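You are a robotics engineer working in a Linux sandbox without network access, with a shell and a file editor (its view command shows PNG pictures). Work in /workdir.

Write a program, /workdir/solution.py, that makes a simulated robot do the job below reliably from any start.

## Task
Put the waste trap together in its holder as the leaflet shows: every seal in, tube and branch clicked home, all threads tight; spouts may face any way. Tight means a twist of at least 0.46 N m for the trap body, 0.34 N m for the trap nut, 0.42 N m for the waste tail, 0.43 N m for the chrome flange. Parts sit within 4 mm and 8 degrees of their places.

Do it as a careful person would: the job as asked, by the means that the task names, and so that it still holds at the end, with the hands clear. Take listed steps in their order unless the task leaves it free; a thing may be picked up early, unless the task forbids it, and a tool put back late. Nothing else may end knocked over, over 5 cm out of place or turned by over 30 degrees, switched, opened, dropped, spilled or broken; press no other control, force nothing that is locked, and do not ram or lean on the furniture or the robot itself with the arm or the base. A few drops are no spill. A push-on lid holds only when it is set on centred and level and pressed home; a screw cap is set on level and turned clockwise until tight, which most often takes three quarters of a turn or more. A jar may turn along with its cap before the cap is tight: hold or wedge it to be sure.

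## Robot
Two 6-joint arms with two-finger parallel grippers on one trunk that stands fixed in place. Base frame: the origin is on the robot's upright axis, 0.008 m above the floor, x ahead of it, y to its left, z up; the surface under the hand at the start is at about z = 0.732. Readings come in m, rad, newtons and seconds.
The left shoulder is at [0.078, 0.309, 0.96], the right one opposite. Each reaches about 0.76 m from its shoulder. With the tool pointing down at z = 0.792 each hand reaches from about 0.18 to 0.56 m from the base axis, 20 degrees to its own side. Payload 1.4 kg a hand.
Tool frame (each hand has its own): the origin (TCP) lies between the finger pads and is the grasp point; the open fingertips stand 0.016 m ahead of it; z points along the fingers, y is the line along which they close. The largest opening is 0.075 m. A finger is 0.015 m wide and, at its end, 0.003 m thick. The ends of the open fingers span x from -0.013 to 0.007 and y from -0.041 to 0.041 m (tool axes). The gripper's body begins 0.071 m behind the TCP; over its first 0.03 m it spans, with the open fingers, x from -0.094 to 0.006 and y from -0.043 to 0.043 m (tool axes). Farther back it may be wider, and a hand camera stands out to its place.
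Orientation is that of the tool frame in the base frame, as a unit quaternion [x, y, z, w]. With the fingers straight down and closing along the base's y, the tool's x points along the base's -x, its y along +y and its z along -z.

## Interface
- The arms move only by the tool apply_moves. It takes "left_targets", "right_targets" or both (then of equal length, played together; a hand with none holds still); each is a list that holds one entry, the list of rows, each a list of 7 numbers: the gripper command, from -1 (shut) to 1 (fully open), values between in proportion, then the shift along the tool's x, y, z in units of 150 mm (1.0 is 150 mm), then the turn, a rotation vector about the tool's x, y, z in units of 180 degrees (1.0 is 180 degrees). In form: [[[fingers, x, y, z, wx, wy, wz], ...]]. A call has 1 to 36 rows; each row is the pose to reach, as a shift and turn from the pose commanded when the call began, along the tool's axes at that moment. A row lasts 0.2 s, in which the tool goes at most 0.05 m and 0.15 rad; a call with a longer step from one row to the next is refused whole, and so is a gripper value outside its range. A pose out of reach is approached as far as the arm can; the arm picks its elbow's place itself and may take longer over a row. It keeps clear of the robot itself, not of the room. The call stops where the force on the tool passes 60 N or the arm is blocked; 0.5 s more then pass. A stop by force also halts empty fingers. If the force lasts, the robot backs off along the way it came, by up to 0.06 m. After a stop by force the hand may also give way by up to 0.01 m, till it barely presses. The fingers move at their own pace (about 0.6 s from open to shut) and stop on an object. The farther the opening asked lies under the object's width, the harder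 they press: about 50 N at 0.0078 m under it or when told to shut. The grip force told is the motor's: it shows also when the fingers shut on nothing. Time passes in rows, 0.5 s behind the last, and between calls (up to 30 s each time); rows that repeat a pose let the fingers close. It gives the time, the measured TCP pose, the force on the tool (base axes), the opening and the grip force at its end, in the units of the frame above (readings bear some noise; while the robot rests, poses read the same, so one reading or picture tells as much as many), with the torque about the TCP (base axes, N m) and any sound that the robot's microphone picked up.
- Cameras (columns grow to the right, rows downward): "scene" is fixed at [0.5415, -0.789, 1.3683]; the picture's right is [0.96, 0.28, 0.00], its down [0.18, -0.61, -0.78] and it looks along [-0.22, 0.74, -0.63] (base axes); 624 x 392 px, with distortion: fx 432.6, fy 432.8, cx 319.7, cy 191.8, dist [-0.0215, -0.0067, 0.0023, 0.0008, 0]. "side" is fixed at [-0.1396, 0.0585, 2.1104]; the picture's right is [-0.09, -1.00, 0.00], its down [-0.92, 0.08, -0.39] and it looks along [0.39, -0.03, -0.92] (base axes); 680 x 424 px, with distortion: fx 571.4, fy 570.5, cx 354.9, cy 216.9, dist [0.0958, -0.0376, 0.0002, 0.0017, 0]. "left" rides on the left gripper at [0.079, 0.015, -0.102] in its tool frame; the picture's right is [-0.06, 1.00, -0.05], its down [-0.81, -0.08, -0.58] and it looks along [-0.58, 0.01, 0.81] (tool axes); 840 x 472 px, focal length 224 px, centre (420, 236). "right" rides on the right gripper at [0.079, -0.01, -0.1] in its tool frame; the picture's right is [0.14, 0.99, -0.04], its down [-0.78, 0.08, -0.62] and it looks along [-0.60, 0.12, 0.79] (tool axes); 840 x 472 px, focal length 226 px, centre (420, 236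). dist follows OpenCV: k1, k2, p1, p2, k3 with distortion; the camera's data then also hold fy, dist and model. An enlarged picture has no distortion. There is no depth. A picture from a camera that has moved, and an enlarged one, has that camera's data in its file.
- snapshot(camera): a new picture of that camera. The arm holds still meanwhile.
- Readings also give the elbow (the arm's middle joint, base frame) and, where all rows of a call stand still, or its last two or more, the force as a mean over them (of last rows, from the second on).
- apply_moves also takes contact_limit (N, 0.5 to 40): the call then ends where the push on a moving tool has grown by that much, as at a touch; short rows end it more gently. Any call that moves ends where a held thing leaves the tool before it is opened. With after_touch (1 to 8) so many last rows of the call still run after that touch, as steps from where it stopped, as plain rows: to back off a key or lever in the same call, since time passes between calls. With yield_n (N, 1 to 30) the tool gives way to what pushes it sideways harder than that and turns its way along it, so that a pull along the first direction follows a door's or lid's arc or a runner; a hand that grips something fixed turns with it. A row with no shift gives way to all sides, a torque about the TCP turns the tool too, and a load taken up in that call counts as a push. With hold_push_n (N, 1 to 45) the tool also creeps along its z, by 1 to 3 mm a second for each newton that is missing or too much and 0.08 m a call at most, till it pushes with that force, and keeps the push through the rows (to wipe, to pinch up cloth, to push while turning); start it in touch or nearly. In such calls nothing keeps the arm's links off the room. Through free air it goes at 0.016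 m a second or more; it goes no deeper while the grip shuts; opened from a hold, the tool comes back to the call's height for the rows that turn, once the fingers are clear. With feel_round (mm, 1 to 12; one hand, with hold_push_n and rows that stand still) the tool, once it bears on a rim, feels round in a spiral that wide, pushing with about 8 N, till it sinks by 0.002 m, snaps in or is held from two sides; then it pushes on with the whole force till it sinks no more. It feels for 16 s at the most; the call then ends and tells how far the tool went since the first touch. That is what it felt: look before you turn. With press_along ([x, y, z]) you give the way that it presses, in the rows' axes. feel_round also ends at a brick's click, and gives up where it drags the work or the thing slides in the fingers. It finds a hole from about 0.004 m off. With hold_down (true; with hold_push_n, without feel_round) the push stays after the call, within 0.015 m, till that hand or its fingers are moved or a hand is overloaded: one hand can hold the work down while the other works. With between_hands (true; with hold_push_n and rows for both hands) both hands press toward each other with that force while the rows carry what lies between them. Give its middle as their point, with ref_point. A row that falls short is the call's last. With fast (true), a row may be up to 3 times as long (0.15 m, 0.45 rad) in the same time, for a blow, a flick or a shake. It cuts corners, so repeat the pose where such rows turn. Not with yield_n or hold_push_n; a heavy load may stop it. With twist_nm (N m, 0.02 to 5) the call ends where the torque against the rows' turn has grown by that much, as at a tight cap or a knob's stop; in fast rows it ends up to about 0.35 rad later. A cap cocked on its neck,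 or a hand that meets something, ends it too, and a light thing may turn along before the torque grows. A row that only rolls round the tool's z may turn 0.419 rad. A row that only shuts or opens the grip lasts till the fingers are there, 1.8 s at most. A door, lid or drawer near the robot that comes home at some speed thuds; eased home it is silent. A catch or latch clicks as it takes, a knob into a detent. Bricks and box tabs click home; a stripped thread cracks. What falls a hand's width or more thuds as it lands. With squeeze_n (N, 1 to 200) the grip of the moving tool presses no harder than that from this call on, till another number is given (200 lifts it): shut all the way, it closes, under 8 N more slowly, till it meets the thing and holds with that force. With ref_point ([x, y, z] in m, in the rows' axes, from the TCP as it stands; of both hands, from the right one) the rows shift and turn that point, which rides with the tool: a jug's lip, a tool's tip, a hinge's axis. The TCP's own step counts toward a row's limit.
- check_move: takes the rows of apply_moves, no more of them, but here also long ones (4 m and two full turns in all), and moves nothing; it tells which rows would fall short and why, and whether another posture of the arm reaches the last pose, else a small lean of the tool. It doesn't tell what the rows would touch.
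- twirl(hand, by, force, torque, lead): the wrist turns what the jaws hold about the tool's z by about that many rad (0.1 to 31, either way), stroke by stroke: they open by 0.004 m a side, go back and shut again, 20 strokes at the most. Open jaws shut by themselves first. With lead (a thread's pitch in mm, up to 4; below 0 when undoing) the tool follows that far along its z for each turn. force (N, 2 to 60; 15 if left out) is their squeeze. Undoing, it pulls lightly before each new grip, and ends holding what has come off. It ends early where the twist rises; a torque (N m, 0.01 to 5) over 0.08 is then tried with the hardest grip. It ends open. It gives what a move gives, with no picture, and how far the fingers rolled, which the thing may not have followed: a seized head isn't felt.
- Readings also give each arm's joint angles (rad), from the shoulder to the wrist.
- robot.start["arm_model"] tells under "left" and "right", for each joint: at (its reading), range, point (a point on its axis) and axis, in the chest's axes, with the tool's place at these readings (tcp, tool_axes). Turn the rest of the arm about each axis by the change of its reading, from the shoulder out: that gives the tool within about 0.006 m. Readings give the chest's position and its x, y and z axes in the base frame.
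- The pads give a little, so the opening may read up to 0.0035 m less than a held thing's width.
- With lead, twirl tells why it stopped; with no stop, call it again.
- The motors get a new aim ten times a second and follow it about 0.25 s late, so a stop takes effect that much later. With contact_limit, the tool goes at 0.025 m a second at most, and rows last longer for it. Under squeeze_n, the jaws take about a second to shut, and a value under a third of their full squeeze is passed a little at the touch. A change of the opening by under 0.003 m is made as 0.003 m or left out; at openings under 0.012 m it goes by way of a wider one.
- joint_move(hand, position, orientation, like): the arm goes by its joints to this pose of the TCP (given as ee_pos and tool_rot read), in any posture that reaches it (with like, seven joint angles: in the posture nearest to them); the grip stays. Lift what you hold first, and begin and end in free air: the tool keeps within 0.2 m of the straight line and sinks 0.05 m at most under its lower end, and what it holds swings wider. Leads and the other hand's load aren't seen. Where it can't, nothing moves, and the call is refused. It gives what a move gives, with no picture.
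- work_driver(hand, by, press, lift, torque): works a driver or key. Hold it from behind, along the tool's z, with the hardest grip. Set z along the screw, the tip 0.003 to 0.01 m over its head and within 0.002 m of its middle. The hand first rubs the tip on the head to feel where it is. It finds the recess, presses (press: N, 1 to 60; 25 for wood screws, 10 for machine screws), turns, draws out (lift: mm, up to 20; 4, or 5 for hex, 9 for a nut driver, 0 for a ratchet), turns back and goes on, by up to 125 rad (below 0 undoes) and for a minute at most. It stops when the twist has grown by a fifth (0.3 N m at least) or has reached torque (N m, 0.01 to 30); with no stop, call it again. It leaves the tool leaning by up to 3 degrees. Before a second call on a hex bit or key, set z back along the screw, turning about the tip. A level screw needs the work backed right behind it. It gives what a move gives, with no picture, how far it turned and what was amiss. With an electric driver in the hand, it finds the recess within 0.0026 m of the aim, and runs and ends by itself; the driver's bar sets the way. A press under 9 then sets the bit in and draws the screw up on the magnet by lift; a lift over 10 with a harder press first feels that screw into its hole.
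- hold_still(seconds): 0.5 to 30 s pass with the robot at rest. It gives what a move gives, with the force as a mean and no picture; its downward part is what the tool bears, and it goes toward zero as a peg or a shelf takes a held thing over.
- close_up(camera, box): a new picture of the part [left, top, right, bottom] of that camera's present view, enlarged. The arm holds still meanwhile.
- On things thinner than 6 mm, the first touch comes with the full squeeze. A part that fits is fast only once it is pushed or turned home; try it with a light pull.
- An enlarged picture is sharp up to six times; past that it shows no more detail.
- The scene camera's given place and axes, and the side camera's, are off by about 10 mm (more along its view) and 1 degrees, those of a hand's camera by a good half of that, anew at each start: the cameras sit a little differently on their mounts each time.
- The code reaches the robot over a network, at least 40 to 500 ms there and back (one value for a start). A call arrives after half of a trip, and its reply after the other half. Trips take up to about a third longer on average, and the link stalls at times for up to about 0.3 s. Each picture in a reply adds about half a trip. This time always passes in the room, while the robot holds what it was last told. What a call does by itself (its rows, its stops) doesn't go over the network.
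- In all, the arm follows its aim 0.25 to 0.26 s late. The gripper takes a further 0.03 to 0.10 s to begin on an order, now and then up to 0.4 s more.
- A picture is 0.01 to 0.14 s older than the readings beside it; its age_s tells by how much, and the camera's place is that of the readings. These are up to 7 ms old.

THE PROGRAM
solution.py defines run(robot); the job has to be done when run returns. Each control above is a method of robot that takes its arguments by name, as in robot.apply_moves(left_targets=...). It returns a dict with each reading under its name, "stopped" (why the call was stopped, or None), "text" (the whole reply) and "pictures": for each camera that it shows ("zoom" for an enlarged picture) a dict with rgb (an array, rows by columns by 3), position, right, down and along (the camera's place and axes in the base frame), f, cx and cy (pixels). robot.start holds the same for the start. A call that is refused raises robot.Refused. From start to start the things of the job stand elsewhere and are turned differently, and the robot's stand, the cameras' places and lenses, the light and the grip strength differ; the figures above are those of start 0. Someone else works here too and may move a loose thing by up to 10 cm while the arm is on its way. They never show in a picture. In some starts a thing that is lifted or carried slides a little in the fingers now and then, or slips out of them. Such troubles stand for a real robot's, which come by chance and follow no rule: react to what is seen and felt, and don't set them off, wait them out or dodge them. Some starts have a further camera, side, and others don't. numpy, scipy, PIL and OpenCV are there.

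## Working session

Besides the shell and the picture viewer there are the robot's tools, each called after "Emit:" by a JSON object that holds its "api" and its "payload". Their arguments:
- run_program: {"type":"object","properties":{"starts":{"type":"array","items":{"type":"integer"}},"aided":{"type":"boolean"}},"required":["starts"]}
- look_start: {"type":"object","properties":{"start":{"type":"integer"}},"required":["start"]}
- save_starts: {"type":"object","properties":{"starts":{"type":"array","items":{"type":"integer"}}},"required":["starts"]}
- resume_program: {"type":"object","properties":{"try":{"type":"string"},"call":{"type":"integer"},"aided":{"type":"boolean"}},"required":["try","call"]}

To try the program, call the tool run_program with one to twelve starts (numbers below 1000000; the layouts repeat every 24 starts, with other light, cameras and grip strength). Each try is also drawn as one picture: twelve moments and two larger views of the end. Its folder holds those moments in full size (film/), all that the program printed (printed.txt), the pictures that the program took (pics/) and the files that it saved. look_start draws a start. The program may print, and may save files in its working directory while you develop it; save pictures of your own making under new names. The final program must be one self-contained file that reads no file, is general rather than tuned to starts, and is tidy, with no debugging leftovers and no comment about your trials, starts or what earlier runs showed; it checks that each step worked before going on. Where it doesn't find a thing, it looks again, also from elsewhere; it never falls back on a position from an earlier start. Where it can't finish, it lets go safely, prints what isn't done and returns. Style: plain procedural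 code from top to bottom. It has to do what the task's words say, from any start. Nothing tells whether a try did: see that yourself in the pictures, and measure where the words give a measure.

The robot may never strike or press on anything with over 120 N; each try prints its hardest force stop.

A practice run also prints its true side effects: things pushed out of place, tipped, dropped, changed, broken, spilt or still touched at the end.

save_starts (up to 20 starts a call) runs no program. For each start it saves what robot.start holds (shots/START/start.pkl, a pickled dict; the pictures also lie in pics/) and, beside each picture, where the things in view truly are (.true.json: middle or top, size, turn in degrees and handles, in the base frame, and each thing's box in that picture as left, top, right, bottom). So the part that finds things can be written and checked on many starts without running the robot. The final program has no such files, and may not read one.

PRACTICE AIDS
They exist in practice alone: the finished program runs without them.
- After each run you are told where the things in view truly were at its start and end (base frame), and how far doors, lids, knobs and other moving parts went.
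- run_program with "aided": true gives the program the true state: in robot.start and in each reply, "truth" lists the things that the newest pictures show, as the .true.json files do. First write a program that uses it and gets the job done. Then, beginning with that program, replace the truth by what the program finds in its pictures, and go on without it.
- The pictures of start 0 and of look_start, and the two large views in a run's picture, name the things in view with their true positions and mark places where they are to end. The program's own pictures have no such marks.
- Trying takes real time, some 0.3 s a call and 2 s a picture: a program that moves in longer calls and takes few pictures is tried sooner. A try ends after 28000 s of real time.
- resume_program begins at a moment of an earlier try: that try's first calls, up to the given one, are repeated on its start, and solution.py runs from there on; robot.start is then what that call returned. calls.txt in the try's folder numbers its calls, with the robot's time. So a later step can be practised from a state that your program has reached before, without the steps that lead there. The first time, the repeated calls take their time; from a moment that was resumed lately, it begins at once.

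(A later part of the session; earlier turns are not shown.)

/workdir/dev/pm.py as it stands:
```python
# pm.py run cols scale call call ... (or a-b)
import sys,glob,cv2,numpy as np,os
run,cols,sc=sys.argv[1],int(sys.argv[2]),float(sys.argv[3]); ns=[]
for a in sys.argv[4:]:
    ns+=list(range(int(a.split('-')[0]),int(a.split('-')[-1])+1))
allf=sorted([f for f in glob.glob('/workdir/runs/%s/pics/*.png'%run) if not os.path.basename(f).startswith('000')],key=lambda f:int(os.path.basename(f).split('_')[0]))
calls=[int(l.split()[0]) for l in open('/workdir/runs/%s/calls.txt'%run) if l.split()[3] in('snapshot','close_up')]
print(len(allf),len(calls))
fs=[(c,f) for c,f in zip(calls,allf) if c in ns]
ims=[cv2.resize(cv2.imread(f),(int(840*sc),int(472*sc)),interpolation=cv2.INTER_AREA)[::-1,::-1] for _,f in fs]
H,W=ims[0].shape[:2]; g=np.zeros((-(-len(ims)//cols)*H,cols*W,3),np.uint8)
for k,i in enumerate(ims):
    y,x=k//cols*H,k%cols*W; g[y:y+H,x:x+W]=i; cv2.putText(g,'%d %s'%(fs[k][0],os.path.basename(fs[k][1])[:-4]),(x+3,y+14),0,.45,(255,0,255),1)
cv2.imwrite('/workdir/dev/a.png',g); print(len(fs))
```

View /workdir/runs/079_start245/film.png

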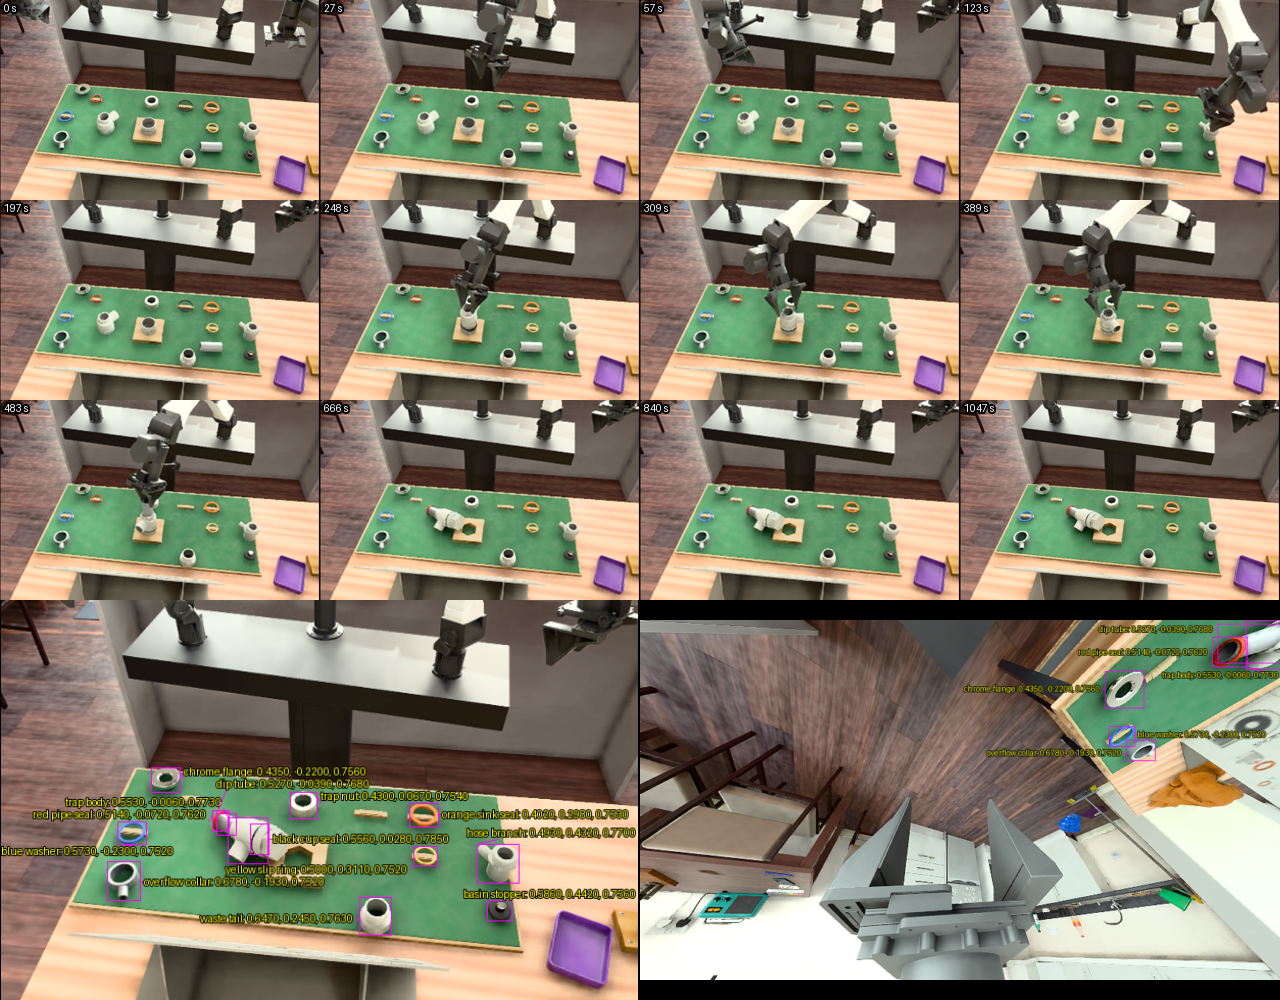

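```bash
cd /workdir && cut -c1-170 runs/079_start245/calls.txt | awk '{printf "%s:%s:%s ", $1,$2,substr($4,1,5)}' | fold -w 200 | sed -n '1,40p'
```

```text
1:2.1:apply 2:4.4:apply 3:7.0:apply 4:7.3:snaps 5:7.8:close 6:11.5:apply 7:11.8:snaps 8:15.1:apply 9:15.4:snaps 10:18.1:apply 11:18.4:snaps 12:21.8:apply 13:22.1:snaps 14:24.6:apply 15:24.9:snaps 16:2
7.3:apply 17:27.7:snaps 18:30.3:apply 19:30.6:snaps 20:35.6:apply 21:36.0:snaps 22:39.1:apply 23:39.4:snaps 24:43.4:apply 25:46.1:apply 26:46.4:snaps 27:46.9:close 28:50.6:apply 29:50.9:snaps 30:54.1:
apply 31:54.4:snaps 32:57.1:apply 33:57.4:snaps 34:60.9:apply 35:61.2:snaps 36:63.6:apply 37:63.9:snaps 38:66.3:apply 39:66.6:snaps 40:69.2:apply 41:69.6:snaps 42:74.6:apply 43:74.9:snaps 44:78.1:appl
y 45:78.4:snaps 46:82.5:apply 47:116.1:apply 48:116.4:snaps 49:123.2:apply 50:123.6:snaps 51:128.0:apply 52:128.3:snaps 53:132.8:apply 54:133.1:snaps 55:137.3:apply 56:141.0:apply 57:141.3:snaps 58:14
7.7:apply 59:148.0:snaps 60:153.8:apply 61:154.2:snaps 62:161.0:apply 63:161.3:snaps 64:196.5:apply 65:201.2:apply 66:201.5:close 67:203.4:apply 68:204.8:apply 69:206.0:apply 70:207.5:apply 71:207.8:c
lose 72:210.9:apply 73:211.2:close 74:213.5:apply 75:214.7:apply 76:215.1:close 77:216.9:apply 78:217.3:close 79:219.4:apply 80:219.8:close 81:222.4:apply 82:222.7:close 83:226.1:apply 84:226.4:close 
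85:230.6:apply 86:231.7:apply 87:232.9:apply 88:234.2:apply 89:235.7:apply 90:237.1:apply 91:238.7:apply 92:239.1:close 93:243.2:apply 94:243.5:close 95:248.3:apply 96:249.5:apply 97:250.8:apply 98:25
2.0:apply 99:252.3:close 100:256.4:apply 101:257.6:apply 102:258.9:apply 103:260.2:apply 104:261.4:apply 105:262.7:apply 106:264.0:apply 107:265.2:apply 108:265.6:close 109:269.6:apply 110:271.6:apply
 111:273.0:apply 112:274.2:apply 113:275.4:apply 114:275.8:close 115:279.8:apply 116:281.0:apply 117:282.3:apply 118:283.5:apply 119:285.2:apply 120:288.0:apply 121:289.2:apply 122:290.6:apply 123:291
.8:apply 124:293.1:apply 125:294.3:apply 126:295.6:apply 127:296.9:apply 128:298.2:apply 129:298.6:close 130:304.4:apply 131:309.4:apply 132:311.0:apply 133:316.9:apply 134:322.1:apply 135:323.3:apply
 136:324.5:apply 137:330.0:apply 138:335.2:apply 139:336.4:apply 140:341.9:apply 141:347.0:apply 142:348.2:apply 143:349.5:apply 144:354.8:apply 145:359.9:apply 146:361.2:apply 147:368.5:apply 148:373
.5:apply 149:374.8:apply 150:376.0:apply 151:383.9:apply 152:389.0:apply 153:390.3:apply 154:391.5:apply 155:396.3:apply 156:398.4:apply 157:400.2:apply 158:401.4:apply 159:402.7:apply 160:403.9:apply
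 161:405.9:apply 162:407.0:joint 163:411.6:apply 164:412.0:close 165:412.6:close 166:419.6:apply 167:419.9:close 168:420.5:close 169:428.5:apply 170:428.8:close 171:431.1:apply 172:432.3:apply 173:433
.6:apply 174:435.2:apply 175:435.5:close 176:443.3:apply 177:443.6:close 178:445.4:apply 179:446.9:apply 180:448.3:apply 181:449.8:apply 182:450.9:apply 183:452.9:apply 184:458.3:apply 185:458.6:close
 186:460.9:apply 187:462.1:apply 188:463.9:apply 189:465.7:apply 190:466.0:close 191:468.8:apply 192:469.1:close 193:473.0:apply 194:473.3:close 195:475.0:apply 196:475.3:close 197:476.9:apply 198:478
.6:apply 199:481.4:apply 200:481.8:close 201:483.3:apply 202:484.5:apply 203:485.8:apply 204:488.9:apply 205:492.5:apply 206:497.2:apply 207:499.3:apply 208:502.6:apply 209:502.9:close 210:504.8:apply
 211:505.9:apply 212:507.2:apply 213:508.4:apply 214:510.1:apply 215:510.4:close 216:513.9:apply 217:514.2:close 218:516.4:apply 219:516.8:close 220:518.5:apply 221:519.7:apply 222:520.0:close 223:521
.7:apply 224:522.1:close 225:524.2:apply 226:524.5:close 227:526.3:apply 228:528.0:apply 229:529.2:apply 230:530.5:apply 231:531.7:apply 232:532.9:apply 233:533.3:close 234:535.0:apply 235:536.2:apply
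 236:537.6:apply 237:538.8:apply 238:539.1:close 239:540.9:apply 240:542.1:apply 241:543.3:apply 242:544.6:apply 243:545.8:apply 244:546.1:close 245:547.9:apply 246:548.2:close 247:549.9:apply 248:551
.2:apply 249:552.4:apply 250:552.7:close 251:554.5:apply 252:555.7:apply 253:556.9:apply 254:558.2:apply 255:558.5:close 256:560.6:apply 257:560.9:close 258:563.5:apply 259:563.8:close 260:565.8:apply
 261:566.1:close 262:578.2:apply 263:579.3:joint 264:584.6:apply 265:585.0:close 266:597.1:apply 267:601.4:apply 268:601.8:close 269:613.9:apply 270:619.1:apply 271:619.5:close 272:631.7:apply 273:636
.0:apply 274:636.3:close 275:648.3:apply 276:653.5:apply 277:653.8:close 278:666.3:apply 279:670.6:apply 280:671.1:close 281:683.1:apply 282:688.3:apply 283:688.6:close 284:701.1:apply 285:705.4:apply
 286:705.7:close 287:718.1:apply 288:723.4:apply 289:723.8:close 290:736.4:apply 291:740.6:apply 292:741.0:close 293:753.3:apply 294:758.5:apply 295:758.9:close 296:771.3:apply 297:775.5:apply 298:775
.9:close 299:787.8:apply 300:793.0:apply 301:793.4:close 302:805.5:apply 303:809.8:apply 304:810.1:close 305:822.0:apply 306:827.2:apply 307:827.5:close 308:839.7:apply 309:843.9:apply 310:844.2:close
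 311:856.3:apply 312:861.5:apply 313:861.8:close 314:874.2:apply 315:878.5:apply 316:878.9:close 317:890.9:apply 318:896.1:apply 319:896.4:close 320:908.5:apply 321:912.8:apply 322:913.1:close 323:925
.1:apply 324:930.4:apply 325:930.7:close 326:943.3:apply 327:947.5:apply 328:947.9:close 329:960.0:apply 330:965.2:apply 331:965.5:close 332:977.9:apply 333:982.1:apply 334:982.4:close 335:994.4:apply
 336:999.6:apply 337:999.9:close 338:1012.1:apply 339:1016.4:apply 340:1016.7:close 341:1029.0:apply 342:1034.2:apply 343:1034.5:close 344:1046.5:apply 
```

```bash
cd /workdir && python3 dev/pm.py 079_start245 4 0.5 208-266
```

```text
100 100
17
```

View /workdir/dev/a.png

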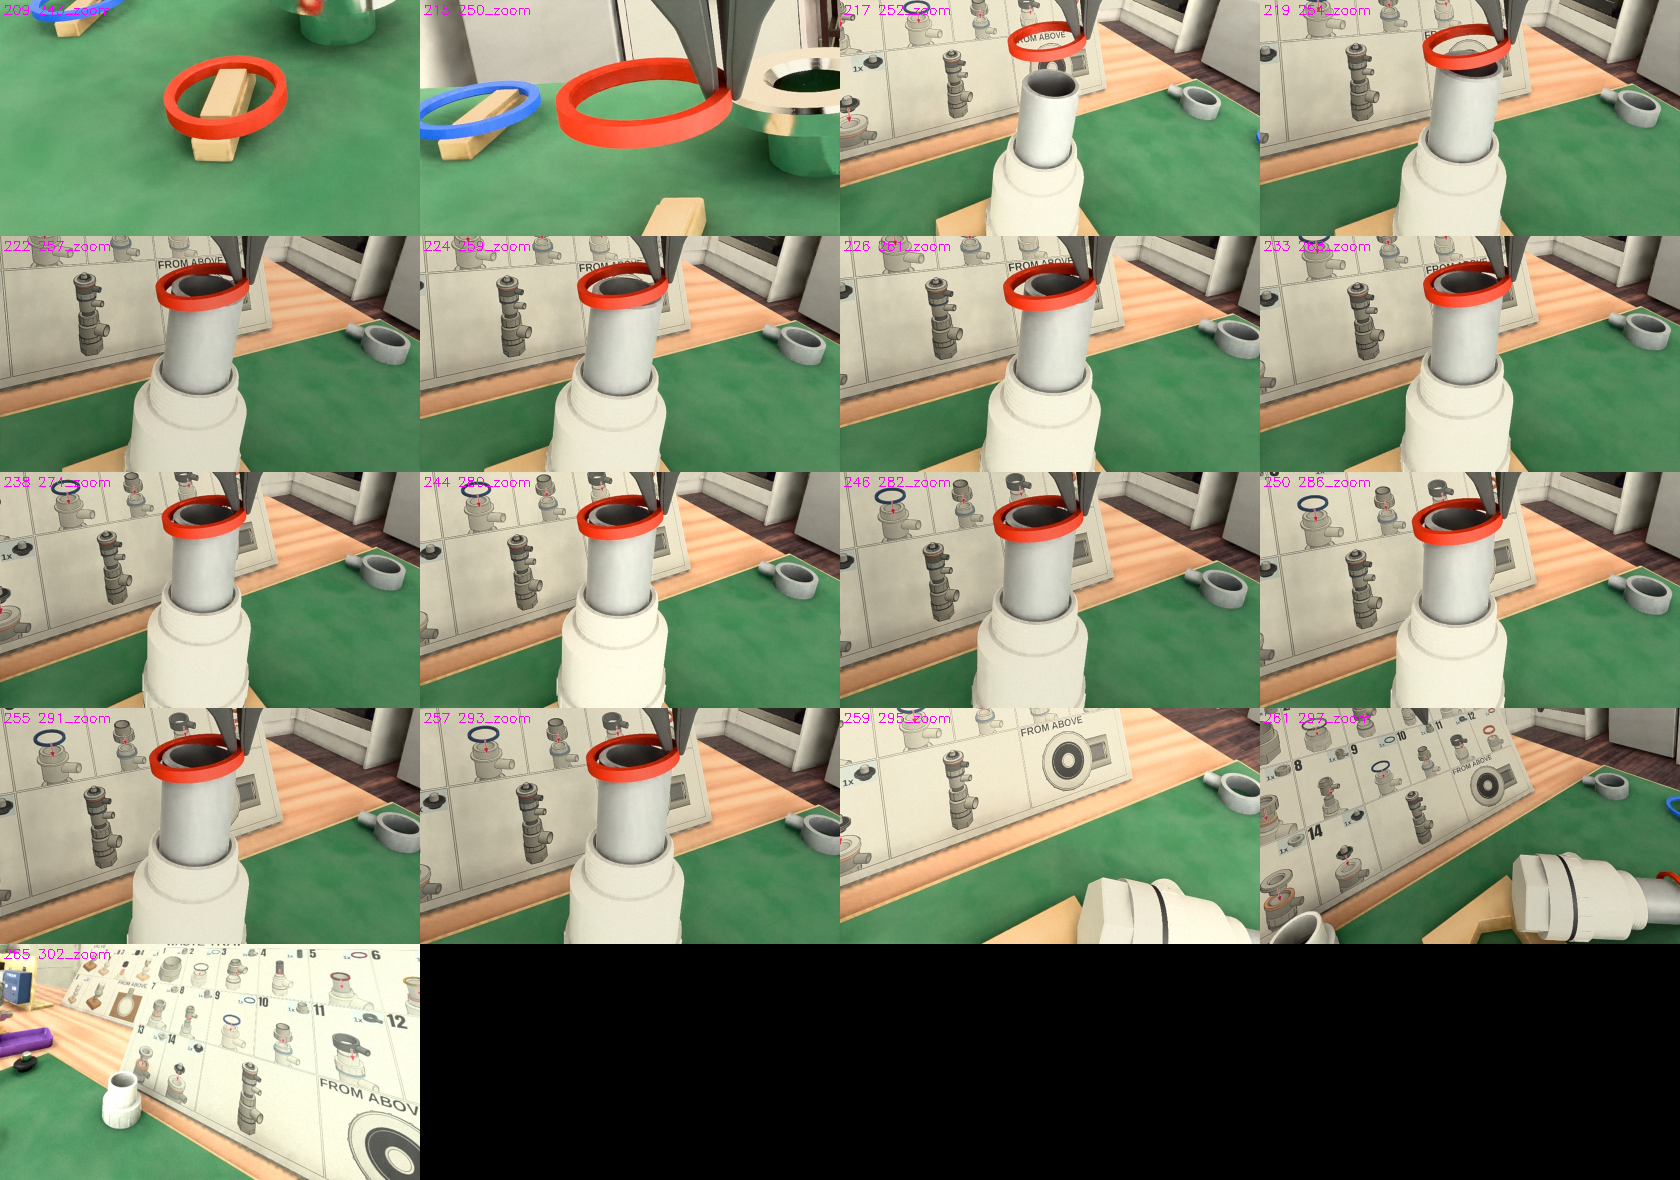

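```bash
cd /workdir && cut -c1-170 runs/079_start241/calls.txt | awk '$1>160{printf "%s:%s:%s ", $1,$2,substr($4,1,3)}' | fold -w 200; python3 dev/pm.py 079_start241 6 0.33 215-400; cp dev/a.png dev/b.png
```

```text
161:344.2:app 162:345.3:app 163:346.4:app 164:347.5:app 165:348.9:app 166:350.0:app 167:355.4:app 168:358.1:app 169:359.2:app 170:360.4:app 171:361.5:app 172:362.6:app 173:363.7:app 174:364.8:app 175:
366.8:app 176:367.7:joi 177:371.8:app 178:372.7:joi 179:376.8:app 180:377.0:clo 181:377.3:clo 182:384.0:app 183:384.1:clo 184:386.1:app 185:386.9:app 186:388.1:app 187:389.3:app 188:390.4:app 189:391.
9:app 190:392.1:clo 191:397.5:app 192:397.7:clo 193:399.3:app 194:400.6:app 195:402.0:app 196:403.3:app 197:404.2:app 198:406.1:app 199:410.2:app 200:414.5:app 201:414.7:clo 202:416.6:app 203:417.7:ap
p 204:418.8:app 205:420.3:app 206:422.4:app 207:423.5:joi 208:427.0:app 209:427.2:sna 210:432.7:app 211:432.9:sna 212:438.3:app 213:438.5:sna 214:443.1:app 215:443.3:clo 216:443.6:clo 217:445.5:app 21
8:445.7:clo 219:447.8:app 220:448.9:app 221:450.0:app 222:451.9:app 223:452.0:clo 224:454.5:app 225:454.7:clo 226:456.6:app 227:456.8:clo 228:458.1:app 229:459.2:app 230:460.7:app 231:463.4:app 232:46
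3.6:clo 233:464.9:app 234:466.1:app 235:467.2:app 236:470.1:app 237:472.0:app 238:475.2:app 239:475.3:clo 240:477.2:app 241:478.1:app 242:479.2:app 243:480.4:app 244:481.5:app 245:482.6:app 246:483.7:
app 247:485.3:app 248:485.4:clo 249:488.5:app 250:488.8:clo 251:490.9:app 252:492.0:app 253:493.1:app 254:493.3:clo 255:494.8:app 256:495.1:clo 257:496.6:app 258:497.7:app 259:498.8:app 260:500.0:app 
261:500.2:clo 262:501.8:app 263:502.9:app 264:504.0:app 265:505.1:app 266:505.3:clo 267:506.8:app 268:508.0:app 269:509.1:app 270:510.2:app 271:510.4:clo 272:512.4:app 273:512.6:clo 274:514.2:app 275:
515.8:app 276:516.9:app 277:518.0:app 278:519.1:app 279:519.3:clo 280:520.8:app 281:521.9:app 282:523.0:app 283:524.1:app 284:524.3:clo 285:525.8:app 286:526.9:app 287:528.0:app 288:529.2:app 289:529.
4:clo 290:530.9:app 291:532.0:app 292:533.1:app 293:534.2:app 294:534.4:clo 295:536.0:app 296:537.1:app 297:538.2:app 298:539.3:app 299:539.5:clo 300:541.6:app 301:541.9:clo 302:543.4:app 303:545.0:ap
p 304:546.0:app 305:546.2:clo 306:547.7:app 307:548.9:app 308:550.0:app 309:550.1:clo 310:551.6:app 311:552.8:app 312:553.9:app 313:555.0:app 314:555.2:clo 315:556.8:app 316:557.9:app 317:559.0:app 31
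8:560.1:app 319:560.3:clo 320:561.8:app 321:562.9:app 322:564.0:app 323:565.1:app 324:565.3:clo 325:567.5:app 326:567.6:clo 327:569.2:app 328:570.9:app 329:572.0:app 330:573.1:app 331:574.2:app 332:57
5.4:app 333:575.6:clo 334:577.1:app 335:578.2:app 336:579.3:app 337:580.4:app 338:580.6:clo 339:582.1:app 340:583.2:app 341:584.3:app 342:585.4:app 343:585.6:clo 344:587.2:app 345:588.4:app 346:589.5:
app 347:590.6:app 348:590.8:clo 349:592.2:app 350:593.3:app 351:594.4:app 352:595.5:app 353:595.7:clo 354:597.6:app 355:597.8:clo 356:599.4:app 357:601.3:app 358:601.5:clo 359:610.8:app 360:611.7:joi 
361:617.4:app 362:617.6:clo 363:626.2:app 364:626.4:clo 365:632.0:app 366:636.6:app 367:636.8:clo 368:648.2:app 369:653.2:app 370:653.4:clo 371:656.5:app 372:657.9:app 373:659.0:app 374:660.1:app 375:
662.1:app 376:668.8:app 377:669.0:clo 378:672.2:app 379:672.4:clo 380:688.9:app 381:689.1:clo 382:691.8:app 383:692.7:app 384:693.9:app 385:695.0:app 386:696.1:app 387:697.2:app 388:698.4:app 389:699.
5:app 390:701.2:app 391:715.0:app 392:715.2:clo 393:719.4:app 394:719.6:clo 395:725.3:app 396:729.8:app 397:730.0:clo 398:736.2:app 399:736.4:sna 400:744.1:app 401:744.2:sna 402:749.7:app 403:749.9:sn
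a 404:756.5:app 405:760.5:app 406:760.7:sna 407:765.6:app 408:765.8:sna 409:768.8:app 410:768.9:sna 411:773.8:app 412:774.0:clo 413:780.3:app 108 108
46
```

View /workdir/dev/b.png

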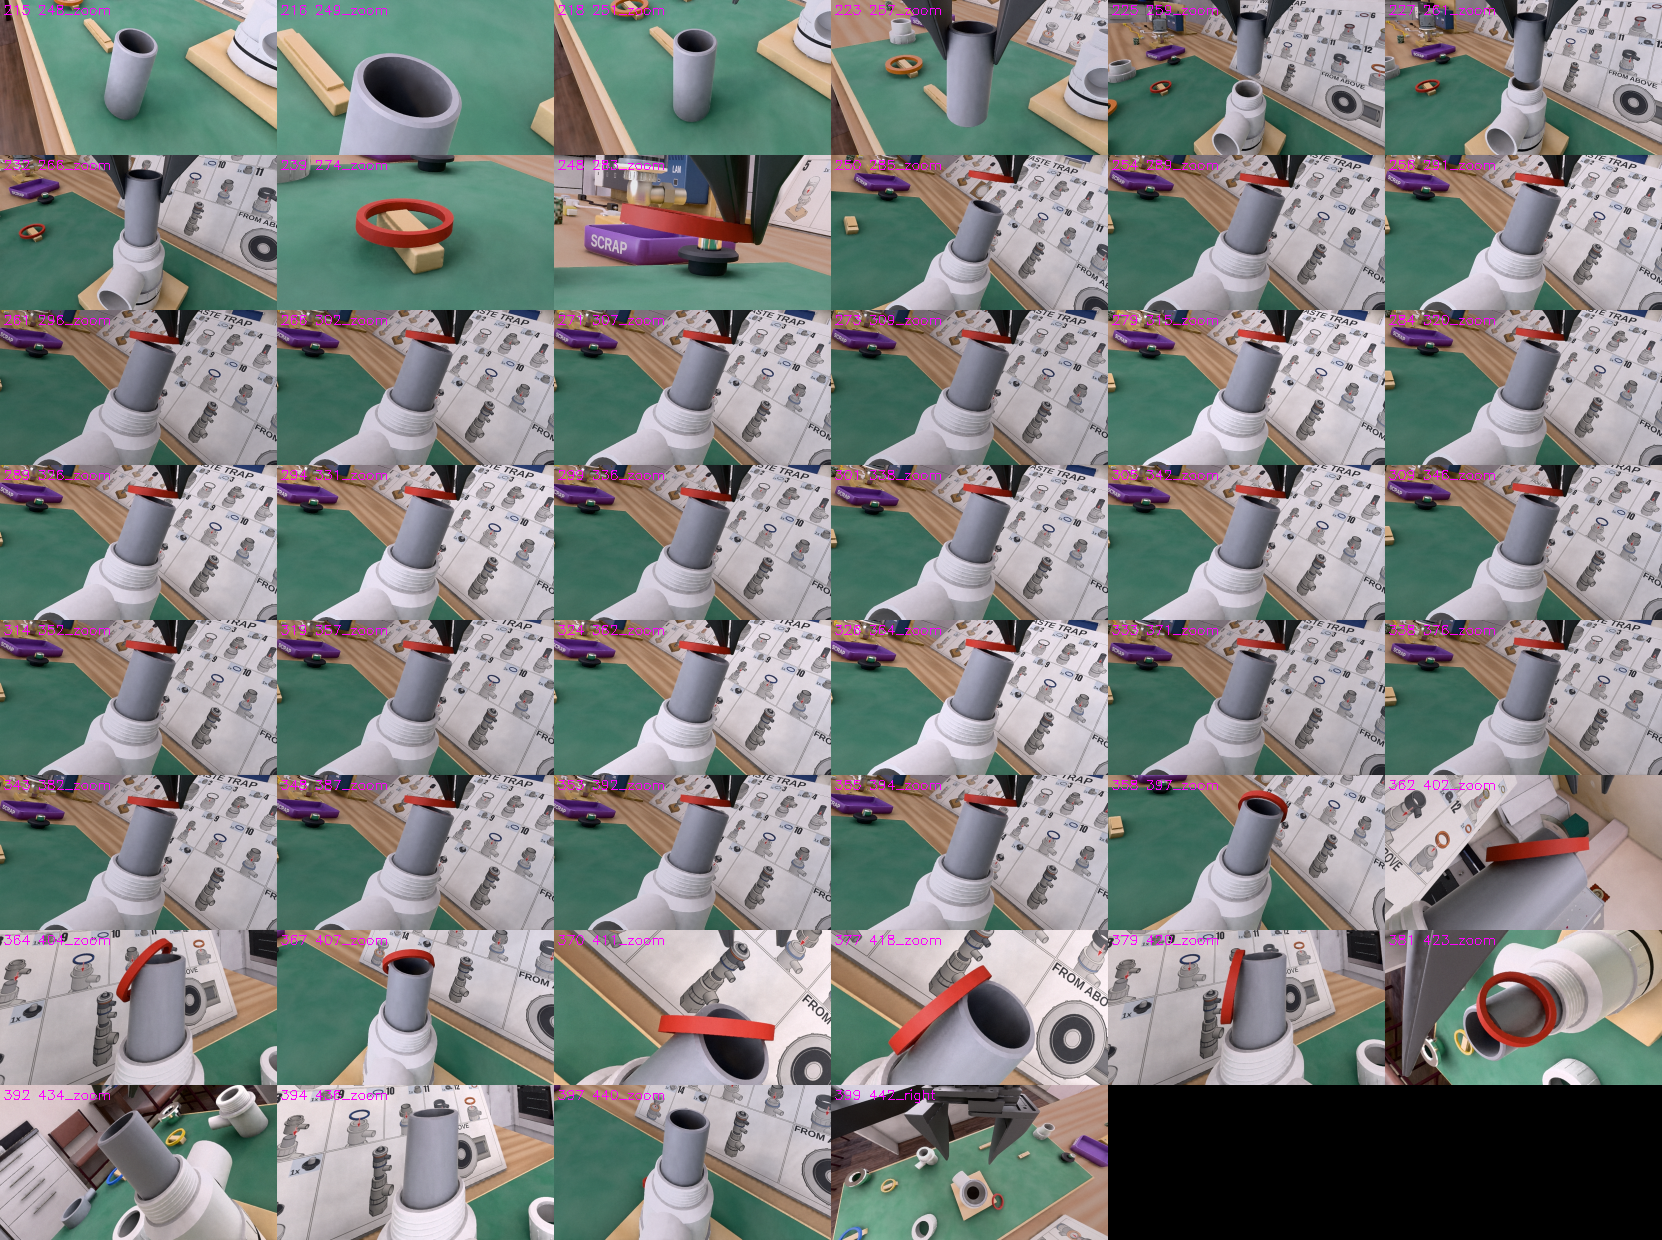

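```bash
cd /workdir && cat dev/rp.py dev/u44.py dev/u33.py dev/e23.py dev/mk.sh; ls dev/*.pkl | tr '\n' ' '
```

```text
# helpers to replay a clean run offline
exec(open('/workdir/dev/ld.py').read())
import json
def log(*a): pass
DBG=dict(n=0)
def open_run(run):
    global PICS
    world.clear(); world.update(pickle.load(open('/workdir/dev/w%s.pkl'%run.split('start')[1],'rb'))[1])
    allf=sorted([f for f in glob.glob('/workdir/runs/%s/pics/*.png'%run) if not os.path.basename(f).startswith('000')],key=lambda f:int(os.path.basename(f).split('_')[0]))
    calls=[int(l.split()[0]) for l in open('/workdir/runs/%s/calls.txt'%run) if l.split()[3] in('snapshot','close_up')]
    PICS=dict(zip(calls,allf))
def view_at(n,hand,gap=.04):
    f=PICS[n]; p=json.load(open(f[:-3]+'json')); place,frame=world[hand]['mount']; axes=told_axes(p)@frame.T
    return locate_camera(dict(hand=hand,rgb=cv2.imread(f)[:,:,::-1].copy(),f=p['f'],gap=gap,centre=np.array([p['cx'],p['cy']])-.5,motors=joints_for(hand,p['position']-axes@place,axes)))
def pose_of(v): return arm_at(v['hand'],v['q'])[:2]
exec(open('/workdir/dev/rp.py').read())
open_run('067_start225'); N='orange sink seal'
world['spouts'].update({'trap body':heading(176*DEG),'hose branch':heading(-158*DEG),'overflow collar':heading(-176*DEG)})
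for n in list(SEATS)[:list(SEATS).index(N)]: world['parts'][n]=seated(n); world['fitted'].append(n)
def r1(v, k=1, d=1): return np.round(np.asarray(v) * k, d).tolist()
def rel(n): return ''
def log(*a): a[0]=="  nudge" and print(*a)
class Stop(Exception): pass
def true_joints(hand): return V['q']
def look_at_joint(hand,part): return V
_strain=strain
def strain(hand,q,*a):
    c=_strain(hand,q,*a)
    pass
    return c
def travel(hand,q,*a,**k): print('  goal',r1(q,1/DEG,0),'room %.2f'%joint_room(q)); raise Stop
for n,hand in ((672,'right'),(692,'right'),(714,'left')):
    V=view_at(n,hand,.07)
    for _ in range(2):
        try: ok=see_on_trap(hand,N)
        except RuntimeError as e: ok=e
    p=world['parts'][N]; print(n,ok,r1(off_rim(p)),r1(askew(p)/DEG),r1(overhang(p)[0],1e3),r1(overhang(p)[1]),'q',r1(V['q'],1/DEG,0),'lean',r1(np.arcsin(-true_pose(hand)[1][2,0])/DEG),'stack',r1(stack_axis(),1/DEG))
    try: nudge_seal(hand,p)
    except Stop: pass
exec(open('/workdir/dev/ld.py').read())
import json,types
run,s=sys.argv[1],sys.argv[1].split('start')[1]
start=pickle.load(open('/workdir/shots/%s/start.pkl'%s,'rb'))
wake(types.SimpleNamespace(start=start))
allf=sorted([f for f in glob.glob('/workdir/runs/%s/pics/*.png'%run) if not os.path.basename(f).startswith('000')],key=lambda f:int(os.path.basename(f).split('_')[0]))
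def view(f,hand,gap=.05):
    p=json.load(open(f[:-3]+'json')); place,frame=world[hand]['mount']; axes=told_axes(p)@frame.T
    return locate_camera(dict(hand=hand,rgb=cv2.imread(f)[:,:,::-1].copy(),f=p['f'],gap=gap,centre=np.array([p['cx'],p['cy']])-.5,motors=joints_for(hand,p['position']-axes@place,axes)))
views=[]
for f in allf:
    k=f[:-4].split('_')[-1]
    if k!='zoom': hand=k; views.append(view(f,hand))
    else: print(hand,calibrate_mount(view(f,hand)))
    if len(views)==28: break
for h in HANDS: balance_colours(h,views)
calibrate([locate_camera(v) for v in views]); calibrate(views); find_board(views); find_parts(views)
print({n:np.round(p['foot'],3).tolist() for n,p in world['parts'].items()})
pickle.dump((0,{k:v for k,v in world.items() if k not in('robot','reply','filled','within')}),open('/workdir/dev/w%s.pkl'%s,'wb'))
ONLY = True
def setup23(robot, s, fitted):
    restore(robot, '/workdir/dev/w%d.pkl' % s); DBG.update(max=170, verbose=0, w=200); DBG['truth'].update(truth_of(robot.start))
    world.setdefault('washer on bar', True)
    for n in fitted:
        world['spouts'][n] = world['parts'][n]['spout']; world['parts'][n] = seated(n); world['fitted'].append(n)
    for h in HANDS:
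        world[h].update(load=None, gap=float(reading(h, 'finger_gap'))); renew_command(h)
_command = command
def command(hand, waypoints, **k):
    if not len(waypoints) and k.get('grip') == 0 and DBG.get('name') in world['parts']:
        look(hand, box_around(world['parts'][DBG['name']], .008)); rep(hand, 'before')
        r = _command(hand, waypoints, **k); look(hand, box_around(world['parts'][DBG['name']], .008)); rep(hand, 'after'); return r
    return _command(hand, waypoints, **k)
_see_part = see_part
def see_part(hand, name):
    p = _see_part(hand, name); t = DBG['truth'].get(name, {})
    log('#%d seen' % DBG['n'], r1(middle_of(p), 1e3), 'over board', r1(extent(p)[0] - board_height(), 1e3), r1(p['axis'], 1, 2), 'T', t.get('centre'), t.get('tilt')); return p
def run(robot):
    s = int(os.getcwd().split('start')[-1])
    if s == 233: setup23(robot, s, ('black cup seal', 'trap body', 'dip tube')); name = 'red pipe seal'
    if s == 229: setup23(robot, s, ('black cup seal', 'trap body')); name = 'dip tube'
    DBG['name'] = name; log('fit', r1(world['left']['fit']))
    if s == 229: see_part("left", name)
    for _ in range(3):
        try:
            if name in world['missing']: search(name)
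            (pick(*plan_relay(world["parts"][name])[1:]) if name == "dip tube" and ONLY else fetch(name)); break
        except RuntimeError as e: print(e)
#!/bin/sh
# usage: mk.sh dev/eN.py  -> solution.py = src + debug hooks + experiment
cd /workdir; cat src/[a-z]_*.py dev/dbg.py "$@" > solution.py; python3 -m py_compile solution.py
dev/cols.pkl dev/ends033.pkl dev/fits.pkl dev/idx.pkl dev/loose.pkl dev/stackrows.pkl dev/w201.pkl dev/w212.pkl dev/w215.pkl dev/w225.pkl dev/w229.pkl dev/w233.pkl 
```

```bash
cd /workdir && cat src/h_plan.py
```

```text
# ---------------------------------------------------------------- keeping clear of things

# Spheres (x, y, z, radius) in mm along the tool's axes; a finger's y counts from its pad.
FINGER_SPHERES = np.array([(x, radius - 0.3, z, radius) for z, radius, xs in [
    (14.5, 1.5, (5, 0, -5)), (8, 2.5, (4.5, -4, -11)), (0, 3.5, (3.5, -7, -17)), (-12, 5, (2.5, -12, -26)),
    (-28, 9, (0, -19, -38)), (-48, 13, (-3, -28, -53)), (-70, 15, (-5, -40, -72))] for x in xs]) * MM
HAND_SPHERES = np.array([(-19, 20, -90, 30), (-19, -20, -90, 30), (-69, 20, -90, 30), (-69, -20, -90, 30), (-44, 0, -125, 46),
                         (-44, 0, -166, 48), (20, 0, -120, 24), (50, 0, -114, 22)]) * MM


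def load_spheres(load):
    name, (first, second) = load["name"], across_axes(load["axis"])
    angles, size = np.arange(10)[:, None] * np.pi / 5, min(6 * MM, height_of(name) / 2)
    rim = (radius_of(name) - size) * (np.cos(angles) * first + np.sin(angles) * second)
    spheres = [np.c_[load["foot"] + rim + height * load["axis"], np.full(10, size)] for height in (size, height_of(name) - size)]
    spouts = [np.r_[foot + axis * (length - radius / 2), 1.2 * radius] for foot, axis, radius, length in cylinders_of(load)[1:]]
    return np.vstack(spheres + spouts)


def box_distance(points, half):
    outside = np.abs(points) - half
    return np.linalg.norm(np.maximum(outside, 0), axis=-1) + np.minimum(outside.max(-1), 0)


def room_distance(points, ignore):
    """Distance from the parts, their bars, the holder, the leaflet, what stands beside the board, and the robot's trunk."""
    board, along = world["board"], world["board"]["axes"][:, 1]
    shapes = [shape for name, part in world["parts"].items() if name not in world["fitted"]
              for shape in cylinders_of(part)[name in ignore:]]
    for part in (part for part in stack() if part["name"] not in ignore):
        shapes += cylinders_of(part) + [spout for error in (-20, 20) for spout in cylinders_of(moved(part, 0, error * DEG * UP))[1:]]
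    for ring_place in world["bars"]:
        half = radius_of(ring_place["name"]) + 5 * MM
        shapes.append((ring_place["foot"] - 6 * MM * UP - half * along, along, 7.5 * MM, 2 * half))
    local = (points - board["centre"]) @ board["axes"]
    far, aside, high = local[..., 0], np.abs(local[..., 1]), local[..., 2]
    nearest = np.minimum.reduce([
        box_distance(local - [0.0425, 0, 0], [0.05, 0.05, 0.016]),
        np.maximum.reduce([0.47 * (high + 0.011) - 0.88 * (far - 0.194), aside - 0.25, high - 0.27]),
        np.maximum.reduce([0.8 * high - 0.6 * (far - 0.21), 0.2 - far, high - 0.27]),
        np.maximum.reduce([0.85 * (high - 0.015) - 0.53 * (aside - 0.405), 0.405 - aside, -0.12 - far, high - 0.2]),
        box_distance(points - [0, 0, 0.82], [0.172, 0.47, 0.043])])
    for shape in shapes:
        nearest = np.minimum(nearest, cylinder_distance(points, *shape))
    return nearest


def clearance(hand, q, gap, load=None, ignore=(), landing=False):
    """How near the arm at joint angles q, and what it holds, come to anything.

    In a landing the fingers and their load may come right down to the board.
    """
    position, axes, joints = arm_at(hand, q)
    finger = FINGER_SPHERES + [0, gap / 2, 0, 0]
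    low = np.vstack([finger, finger * [1, -1, 1, 1]] + ([load_spheres(load)] if load else []))
    lens, frame = world[hand]["mount"]
    camera = [np.r_[lens + world[hand]["fit"][6:9] * MM - behind * frame[:, 2], 18 * MM] for behind in (7 * MM, 26 * MM)]
    local = np.vstack([low, HAND_SPHERES, *camera])
    forearm = np.array([[0, 0, 1, 0], [0, 0.25, 0.75, 0], [0, 0.5, 0.5, 0]]) @ joints
    motor = joints[..., 3, :] + 0.063 * np.cross(unit(joints[..., 3, :] - joints[..., 2, :]), heading(q[..., 0] + np.pi / 2))
    centres = np.concatenate([position[..., None, :] + local[:, :3] @ np.swapaxes(axes, -1, -2), forearm, motor[..., None, :]], -2)
    radii = np.r_[local[:, 3], 0.05, 0.045, 0.045, 0.04]
    over_board = centres[..., 2] - board_height() - radii
    if landing:
        leeway = np.where(np.arange(len(low)) < 2 * len(finger), 1 * MM, 6 * MM)
        over_board[..., :len(low)] = 5 * (over_board[..., :len(low)] + leeway)
    return np.minimum(room_distance(centres, ignore) - radii, over_board).min(-1)


def free_path(hand, goal, gap):
    """Waypoints to true joint angles that keep clear of everything."""
    start, state, rng = true_joints(hand), world[hand], np.random.default_rng(0)

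    def free(q):
        return clearance(hand, q, max(gap, state["gap"]), state["load"])

    def raised(q, count):
        position, axes, _ = arm_at(hand, q)
        shifts = rng.uniform(0.01, 0.2, (count, 1)) * UP - rng.uniform(-0.02, 0.16, (count, 1)) * heading(q[0])
        return joints_for(hand, position + shifts, np.broadcast_to(axes, (count, 3, 3)))

    def costs(vias):
        corners = np.concatenate([np.broadcast_to(start, vias[:, :1].shape), vias, np.broadcast_to(goal, vias[:, :1].shape)], 1)
        path = np.concatenate([np.linspace(corners[:, i], corners[:, i + 1], 10 + 8 * (i == 1), axis=1) for i in range(3)], 1)
        places = arm_at(hand, path)[0]
        wanted = np.minimum.reduce([np.full(path.shape[:2], 0.025)] + [
            min(free(end), 0.025) - 0.002 + 0.25 * np.linalg.norm(places - arm_at(hand, end)[0], axis=-1) for end in (start, goal)])
        lacking = np.maximum(wanted - free(path), 0).max(1)
        astray = np.maximum(beyond_board(places) + 0.04, 0).mean(1) * (state["load"] is not None)
        return lacking, 200 * lacking + np.linalg.norm(np.diff(places, axis=1), axis=-1).sum(1) + 10 * astray

    vias = np.linspace(start, goal, 4)[None, 1:3]
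    if costs(vias)[0][0] > 0:
        middle = raised((start + goal) / 2, 30)
        vias = np.concatenate([vias, np.stack([middle, (middle + 3 * goal) / 4], 1), np.stack([raised(start, 70), raised(goal, 70)], 1)])
        vias = np.clip(vias, JOINT_LOW + 0.08, JOINT_HIGH - 0.08)
        vias = vias[[costs(vias)[1].argmin()]]
    return [*vias[0], goal]


def travel(hand, goal, gap=None, rest=0):
    gap = world[hand]["gap"] if gap is None else gap
    for _ in range(3):
        if world[hand]["stopped"]:
            renew_command(hand)
        if go(hand, free_path(hand, goal, gap), gap=gap, rest=rest):
            rise(hand, 0.04)
        elif np.abs(world[hand]["aim"] - read_joints(hand)).max() < 4 * DEG:
            return
        world[hand]["stopped"] = True
    raise RuntimeError(f"something is in the {hand} arm's way")


def park(hand):
    if np.abs(true_joints(hand) - park_joints(hand)).max() > 0.15:
        travel(hand, park_joints(hand))


def nearest_hand(spot):
    return HANDS[int(spot[1] < 0)]


def take_turn(hand):
    """Only one arm is over the board at a time."""
    park(HANDS[hand == "left"])


# ---------------------------------------------------------------- choosing grasps and viewpoints

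# Where a part is held, across its top, across its foot or by its wall:
# height of the fingertips over its foot, and its width there, in mm.
GRIPS = {"trap body": (53.5, 41.3), "dip tube": (48, 32), "yellow slip ring": (-4.5, 40), "trap nut": (6, 50.8),
         "hose branch": (42.5, 41.4), "blue washer": (-5, 51), "waste tail": (25, 38.8), "overflow collar": (5.5, 51),
         "chrome flange": (15, 58), "basin stopper": (16, 15)}
FOOT_GRIPS = {"trap body": (13, 59), "dip tube": (22, 32), "trap nut": (18, 50.8), "hose branch": (9, 41), "waste tail": (16, 51),
              "chrome flange": (15, 30.8), "basin stopper": (8, 22.8)}
WALL_GRIPS = {"black cup seal": (-1.2, 3.3), "red pipe seal": (-1.2, 3), "blue washer": (-1.2, 3.9), "orange sink seal": (-0.5, 6.5)}
EITHER_WAY_UP = (*RINGS, "overflow collar")
LEANS = np.r_[-175:50:5, 50:60:2, 60:181:5]  # finest where the arm is at the end of its reach


def is_soft(name):
    """Whether a ring has to be taken by its wall to stay round. The washer, taken off its bar, also does in a grip across."""
    return name in WALL_GRIPS and not (name == "blue washer" and world["washer on bar"])


def grip_on(name):
    return np.multiply((WALL_GRIPS if is_soft(name) else GRIPS)[name], MM)


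def opening_for(load):
    return min(FULL_GAP, load["width"] + (11 if load["side"] else 15 if load["name"] == "dip tube" else 22) * MM)


def as_held(name, lean, side=0):
    """A part in the tool's frame when the fingers lean by that much against its axis; a seal stands out to one side."""
    axis = np.array([-np.sin(lean), 0, -np.cos(lean)])
    height = grip_on(name)[0] + 6.6 * MM * abs(np.sin(lean)) + 8 * MM * np.cos(lean)
    aside = side * (radius_of(name) - grip_on(name)[1] / 2)
    return dict(solid(name, PINCH - height * axis + [0, aside, 0], axis), lean=lean, side=side, width=grip_on(name)[1])


def by_foot(load):
    """The same hold, moved to the part's foot."""
    height, width = np.multiply(FOOT_GRIPS[load["name"]], MM)
    height += 8 * MM * np.cos(load["lean"]) - 6.6 * MM * abs(np.sin(load["lean"]))
    return dict(load, foot=PINCH - height * load["axis"], width=width)


def by_spout(load):
    """The same hold, moved to the end of the part's spout."""
    (height, radius, reach), spout = SPOUTS[load["name"]], np.cross(load["axis"], [0, 1, 0])
    return dict(load, foot=PINCH - (height + 5 * MM) * load["axis"] - (reach - 6 * MM) * spout, spout=spout, width=2 * radius)


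def by_ends(name):
    """A hold on a lying tube's end faces, which needs no room beside it."""
    foot = PINCH + [0, -height_of(name) / 2, radius_of(name) - 4 * MM]
    return dict(solid(name, foot, np.array([0.0, 1.0, 0.0])), lean=90 * DEG, side=0, width=height_of(name))


def ways_to_hold(name, leans):
    return [as_held(name, lean * DEG, side) for lean in leans for side in ((-1, 1) if is_soft(name) else (0,))]


def tips_under(load):
    """How far the fingertips reach below a held part's foot."""
    return ((load["foot"] - FINGER_OUTLINE[3:5]) @ load["axis"]).max()


def tilted_to(axis):
    """The shortest turn from upright to the axis."""
    return turn(unit(np.cross(UP, axis) + [1e-9, 0, 0]) * np.arccos(np.clip(axis[2], -1, 1)))


def joints_holding(hand, load, foot, spin, axis=UP):
    """Joint angles that bring a held part to a place; spin is the tool's azimuth about the part's axis."""
    reference = np.eye(3)[int(abs(load["axis"][1]) < 0.9)]
    across = unit(reference - (reference @ load["axis"]) * load["axis"])
    axes = tilted_to(axis) @ turn(np.multiply.outer(spin, UP)) @ np.array([np.cross(across, load["axis"]), across, load["axis"]])
    position = foot - axes @ load["foot"]
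    return joints_for(hand, position, np.broadcast_to(axes, (*position.shape, 3)))


def strain(hand, q, gap, load=None, ignore=()):
    """A cost for joint angles: high near obstacles and joint limits, infinite where the arm cannot be."""
    room = np.minimum(joint_room(q), joint_room(q - world[hand]["fit"][:6] * DEG))
    cost, possible = np.full(room.shape, np.inf), room > 0.03
    if possible.any():
        free, (_, _, bend, _, yaw, roll) = clearance(hand, q[possible], gap, load, ignore, landing=True), q[possible].T
        cost[possible] = (np.where(free > -2 * MM, 4 * np.exp(-np.maximum(free, -0.01) / (3.5 * MM)), np.inf)
                          + 2 * np.exp(-room[possible] / 0.1) + 3 * np.maximum(1.25 - bend, 0) ** 2 + 0.3 * yaw ** 2 + 0.1 * roll ** 2)
    return cost


SPINS = np.arange(-180, 180, 8) * DEG


def best_spin(hand, load, pose, rise, ignore=(), carried=False, staying=False):
    """Cost and spin of the best way to hold a part in a pose and at some height above that.

    With staying, the way in which the hand already stands over it is favoured.
    """
    support = board_height() + (0 if is_lying(pose) else max(tips_under(load) + 3 * MM, 0))
    sunk = max(support - extent(pose)[0], -6 * MM * is_lying(pose))
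    feet = pose["foot"] + (sunk + np.array([0, 0.5, 1])[:, None, None] * rise) * UP
    q = joints_holding(hand, load, feet, SPINS, pose["axis"])
    cost = strain(hand, q, opening_for(load), load if carried else None, (load["name"], *ignore)).max(0)
    cost = np.maximum(cost, strain(hand, q[0], load["width"], None, (load["name"], *ignore)))
    if load["spout"].any() and not carried:
        cost += (np.linalg.norm(arm_at(hand, q[0])[1] @ load["spout"] - pose["spout"], axis=1) / (12 * DEG)) ** 4
    if load["side"] and not carried:
        cost += 2 * sum(load["side"] * arm_at(hand, q[0])[1][..., 1] @ wall > 0.5 for *_, wall in world["missed"])
    if staying:
        cost -= 2 * np.exp(-(np.abs(q[2] - true_joints(hand)).max(1) / 0.4) ** 2)
    return cost.min(), SPINS[cost.argmin()]


def hover_height(part):
    """How far over its grasp the hand first looks at a part."""
    return 0.03 + max(0.0, extent(part)[1] - (part["foot"] + grip_on(part["name"])[0] * part["axis"])[2])


def over_trap(part):
    return np.linalg.norm((middle_of(part) - world["parts"]["trap cup"]["foot"])[:2]) < 0.035


def on_bar(part):
    return part["foot"][2] > board_height() + BAR_HEIGHT / 2 and not over_trap(part)


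def best_grasp(hand, load, part, staying=False):
    """The best way to get a part as it lies into this hold: cost, the pose that it is taken to have, and spin."""
    if is_lying(part) and -0.02 < beyond_board(middle_of(part)) < 0.01:  # rather roll it inward than over the edge
        roll = np.cross(part["axis"], UP)
        part = moved(part, (beyond_board(middle_of(part)) - beyond_board(middle_of(part) + 5 * MM * roll)) * roll)
    poses = [(0.0, part)]
    gripped = part["foot"] + sum(((PINCH - load["foot"]) @ load[way]) * part[way] for way in ("axis", "spout"))
    if is_lying(part):
        poses += [((angle / 3) ** 2, moved(part, 0, angle * DEG * UP, gripped)) for angle in (-10, -5, 5, 10)]
        if part["name"] in EITHER_WAY_UP:
            poses += [(cost, turned_over(pose)) for cost, pose in poses]
    elif 0 < part["axis"][2] < np.cos(3 * DEG):
        poses.append((np.arccos(part["axis"][2]) / (10 * DEG), moved(part, 0, -turn_vector(tilted_to(part["axis"])), gripped)))
    options = []
    missed = sum(2 * np.exp(-((load["lean"] - lean) / 0.2) ** 2) for *hold, lean, _ in world["missed"] if hold == [hand, load["side"]])
    for extra, pose in poses:
        ignore = world["fitted"] if over_trap(pose) and not load["side"] else ()
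        cost, spin = best_spin(hand, load, pose, hover_height(pose), ignore, staying=staying)
        options.append((cost + extra + missed, pose, spin))
    return min(options, key=lambda option: option[0])


def viewpoints(hand, spot, lowest, seed=0):
    """Free joint angles at which a hand, at least so high over a spot, has that in view, and its lines of sight to it."""
    rng = np.random.default_rng(seed)
    axes = tool_axes(rng.uniform(-np.pi, np.pi, 9000), rng.uniform(-30, 40, 9000) * DEG)
    position = spot + rng.uniform([-0.2, -0.2, lowest], [0.15, 0.2, lowest + 0.09], (9000, 3))
    place, frame = world[hand]["mount"]
    sight = spot - position - axes @ place
    seen = np.einsum("ni,nij->nj", unit(sight), axes @ frame)
    q = joints_for(hand, position, axes)
    usable = (joint_room(q) > 0.12) & (np.abs(seen[:, 0]) < 0.45) & (seen[:, 1] < -0.15) & (seen[:, 1] > -0.5) & (seen[:, 2] > 0)
    usable[usable] = clearance(hand, q[usable], world[hand]["gap"]) > 0.02
    return q[usable], sight[usable]


def view_from_above(hand, spot, taken=()):
    """Take a wide picture of a spot from a steep and near viewpoint that differs from those of the views taken."""
    q, sight = viewpoints(hand, spot, 0.11, len(taken))
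    worth = -unit(sight)[:, 2] - 2 * np.linalg.norm(sight, axis=1)
    for view in taken:
        worth -= 0.6 * np.exp(-(np.linalg.norm(unit(sight) - unit(spot - view["place"]), axis=1) / 0.45) ** 2)
    if not len(q):
        return []
    take_turn(hand)
    travel(hand, q[worth.argmax()], rest=2)
    return [look(hand)]
```

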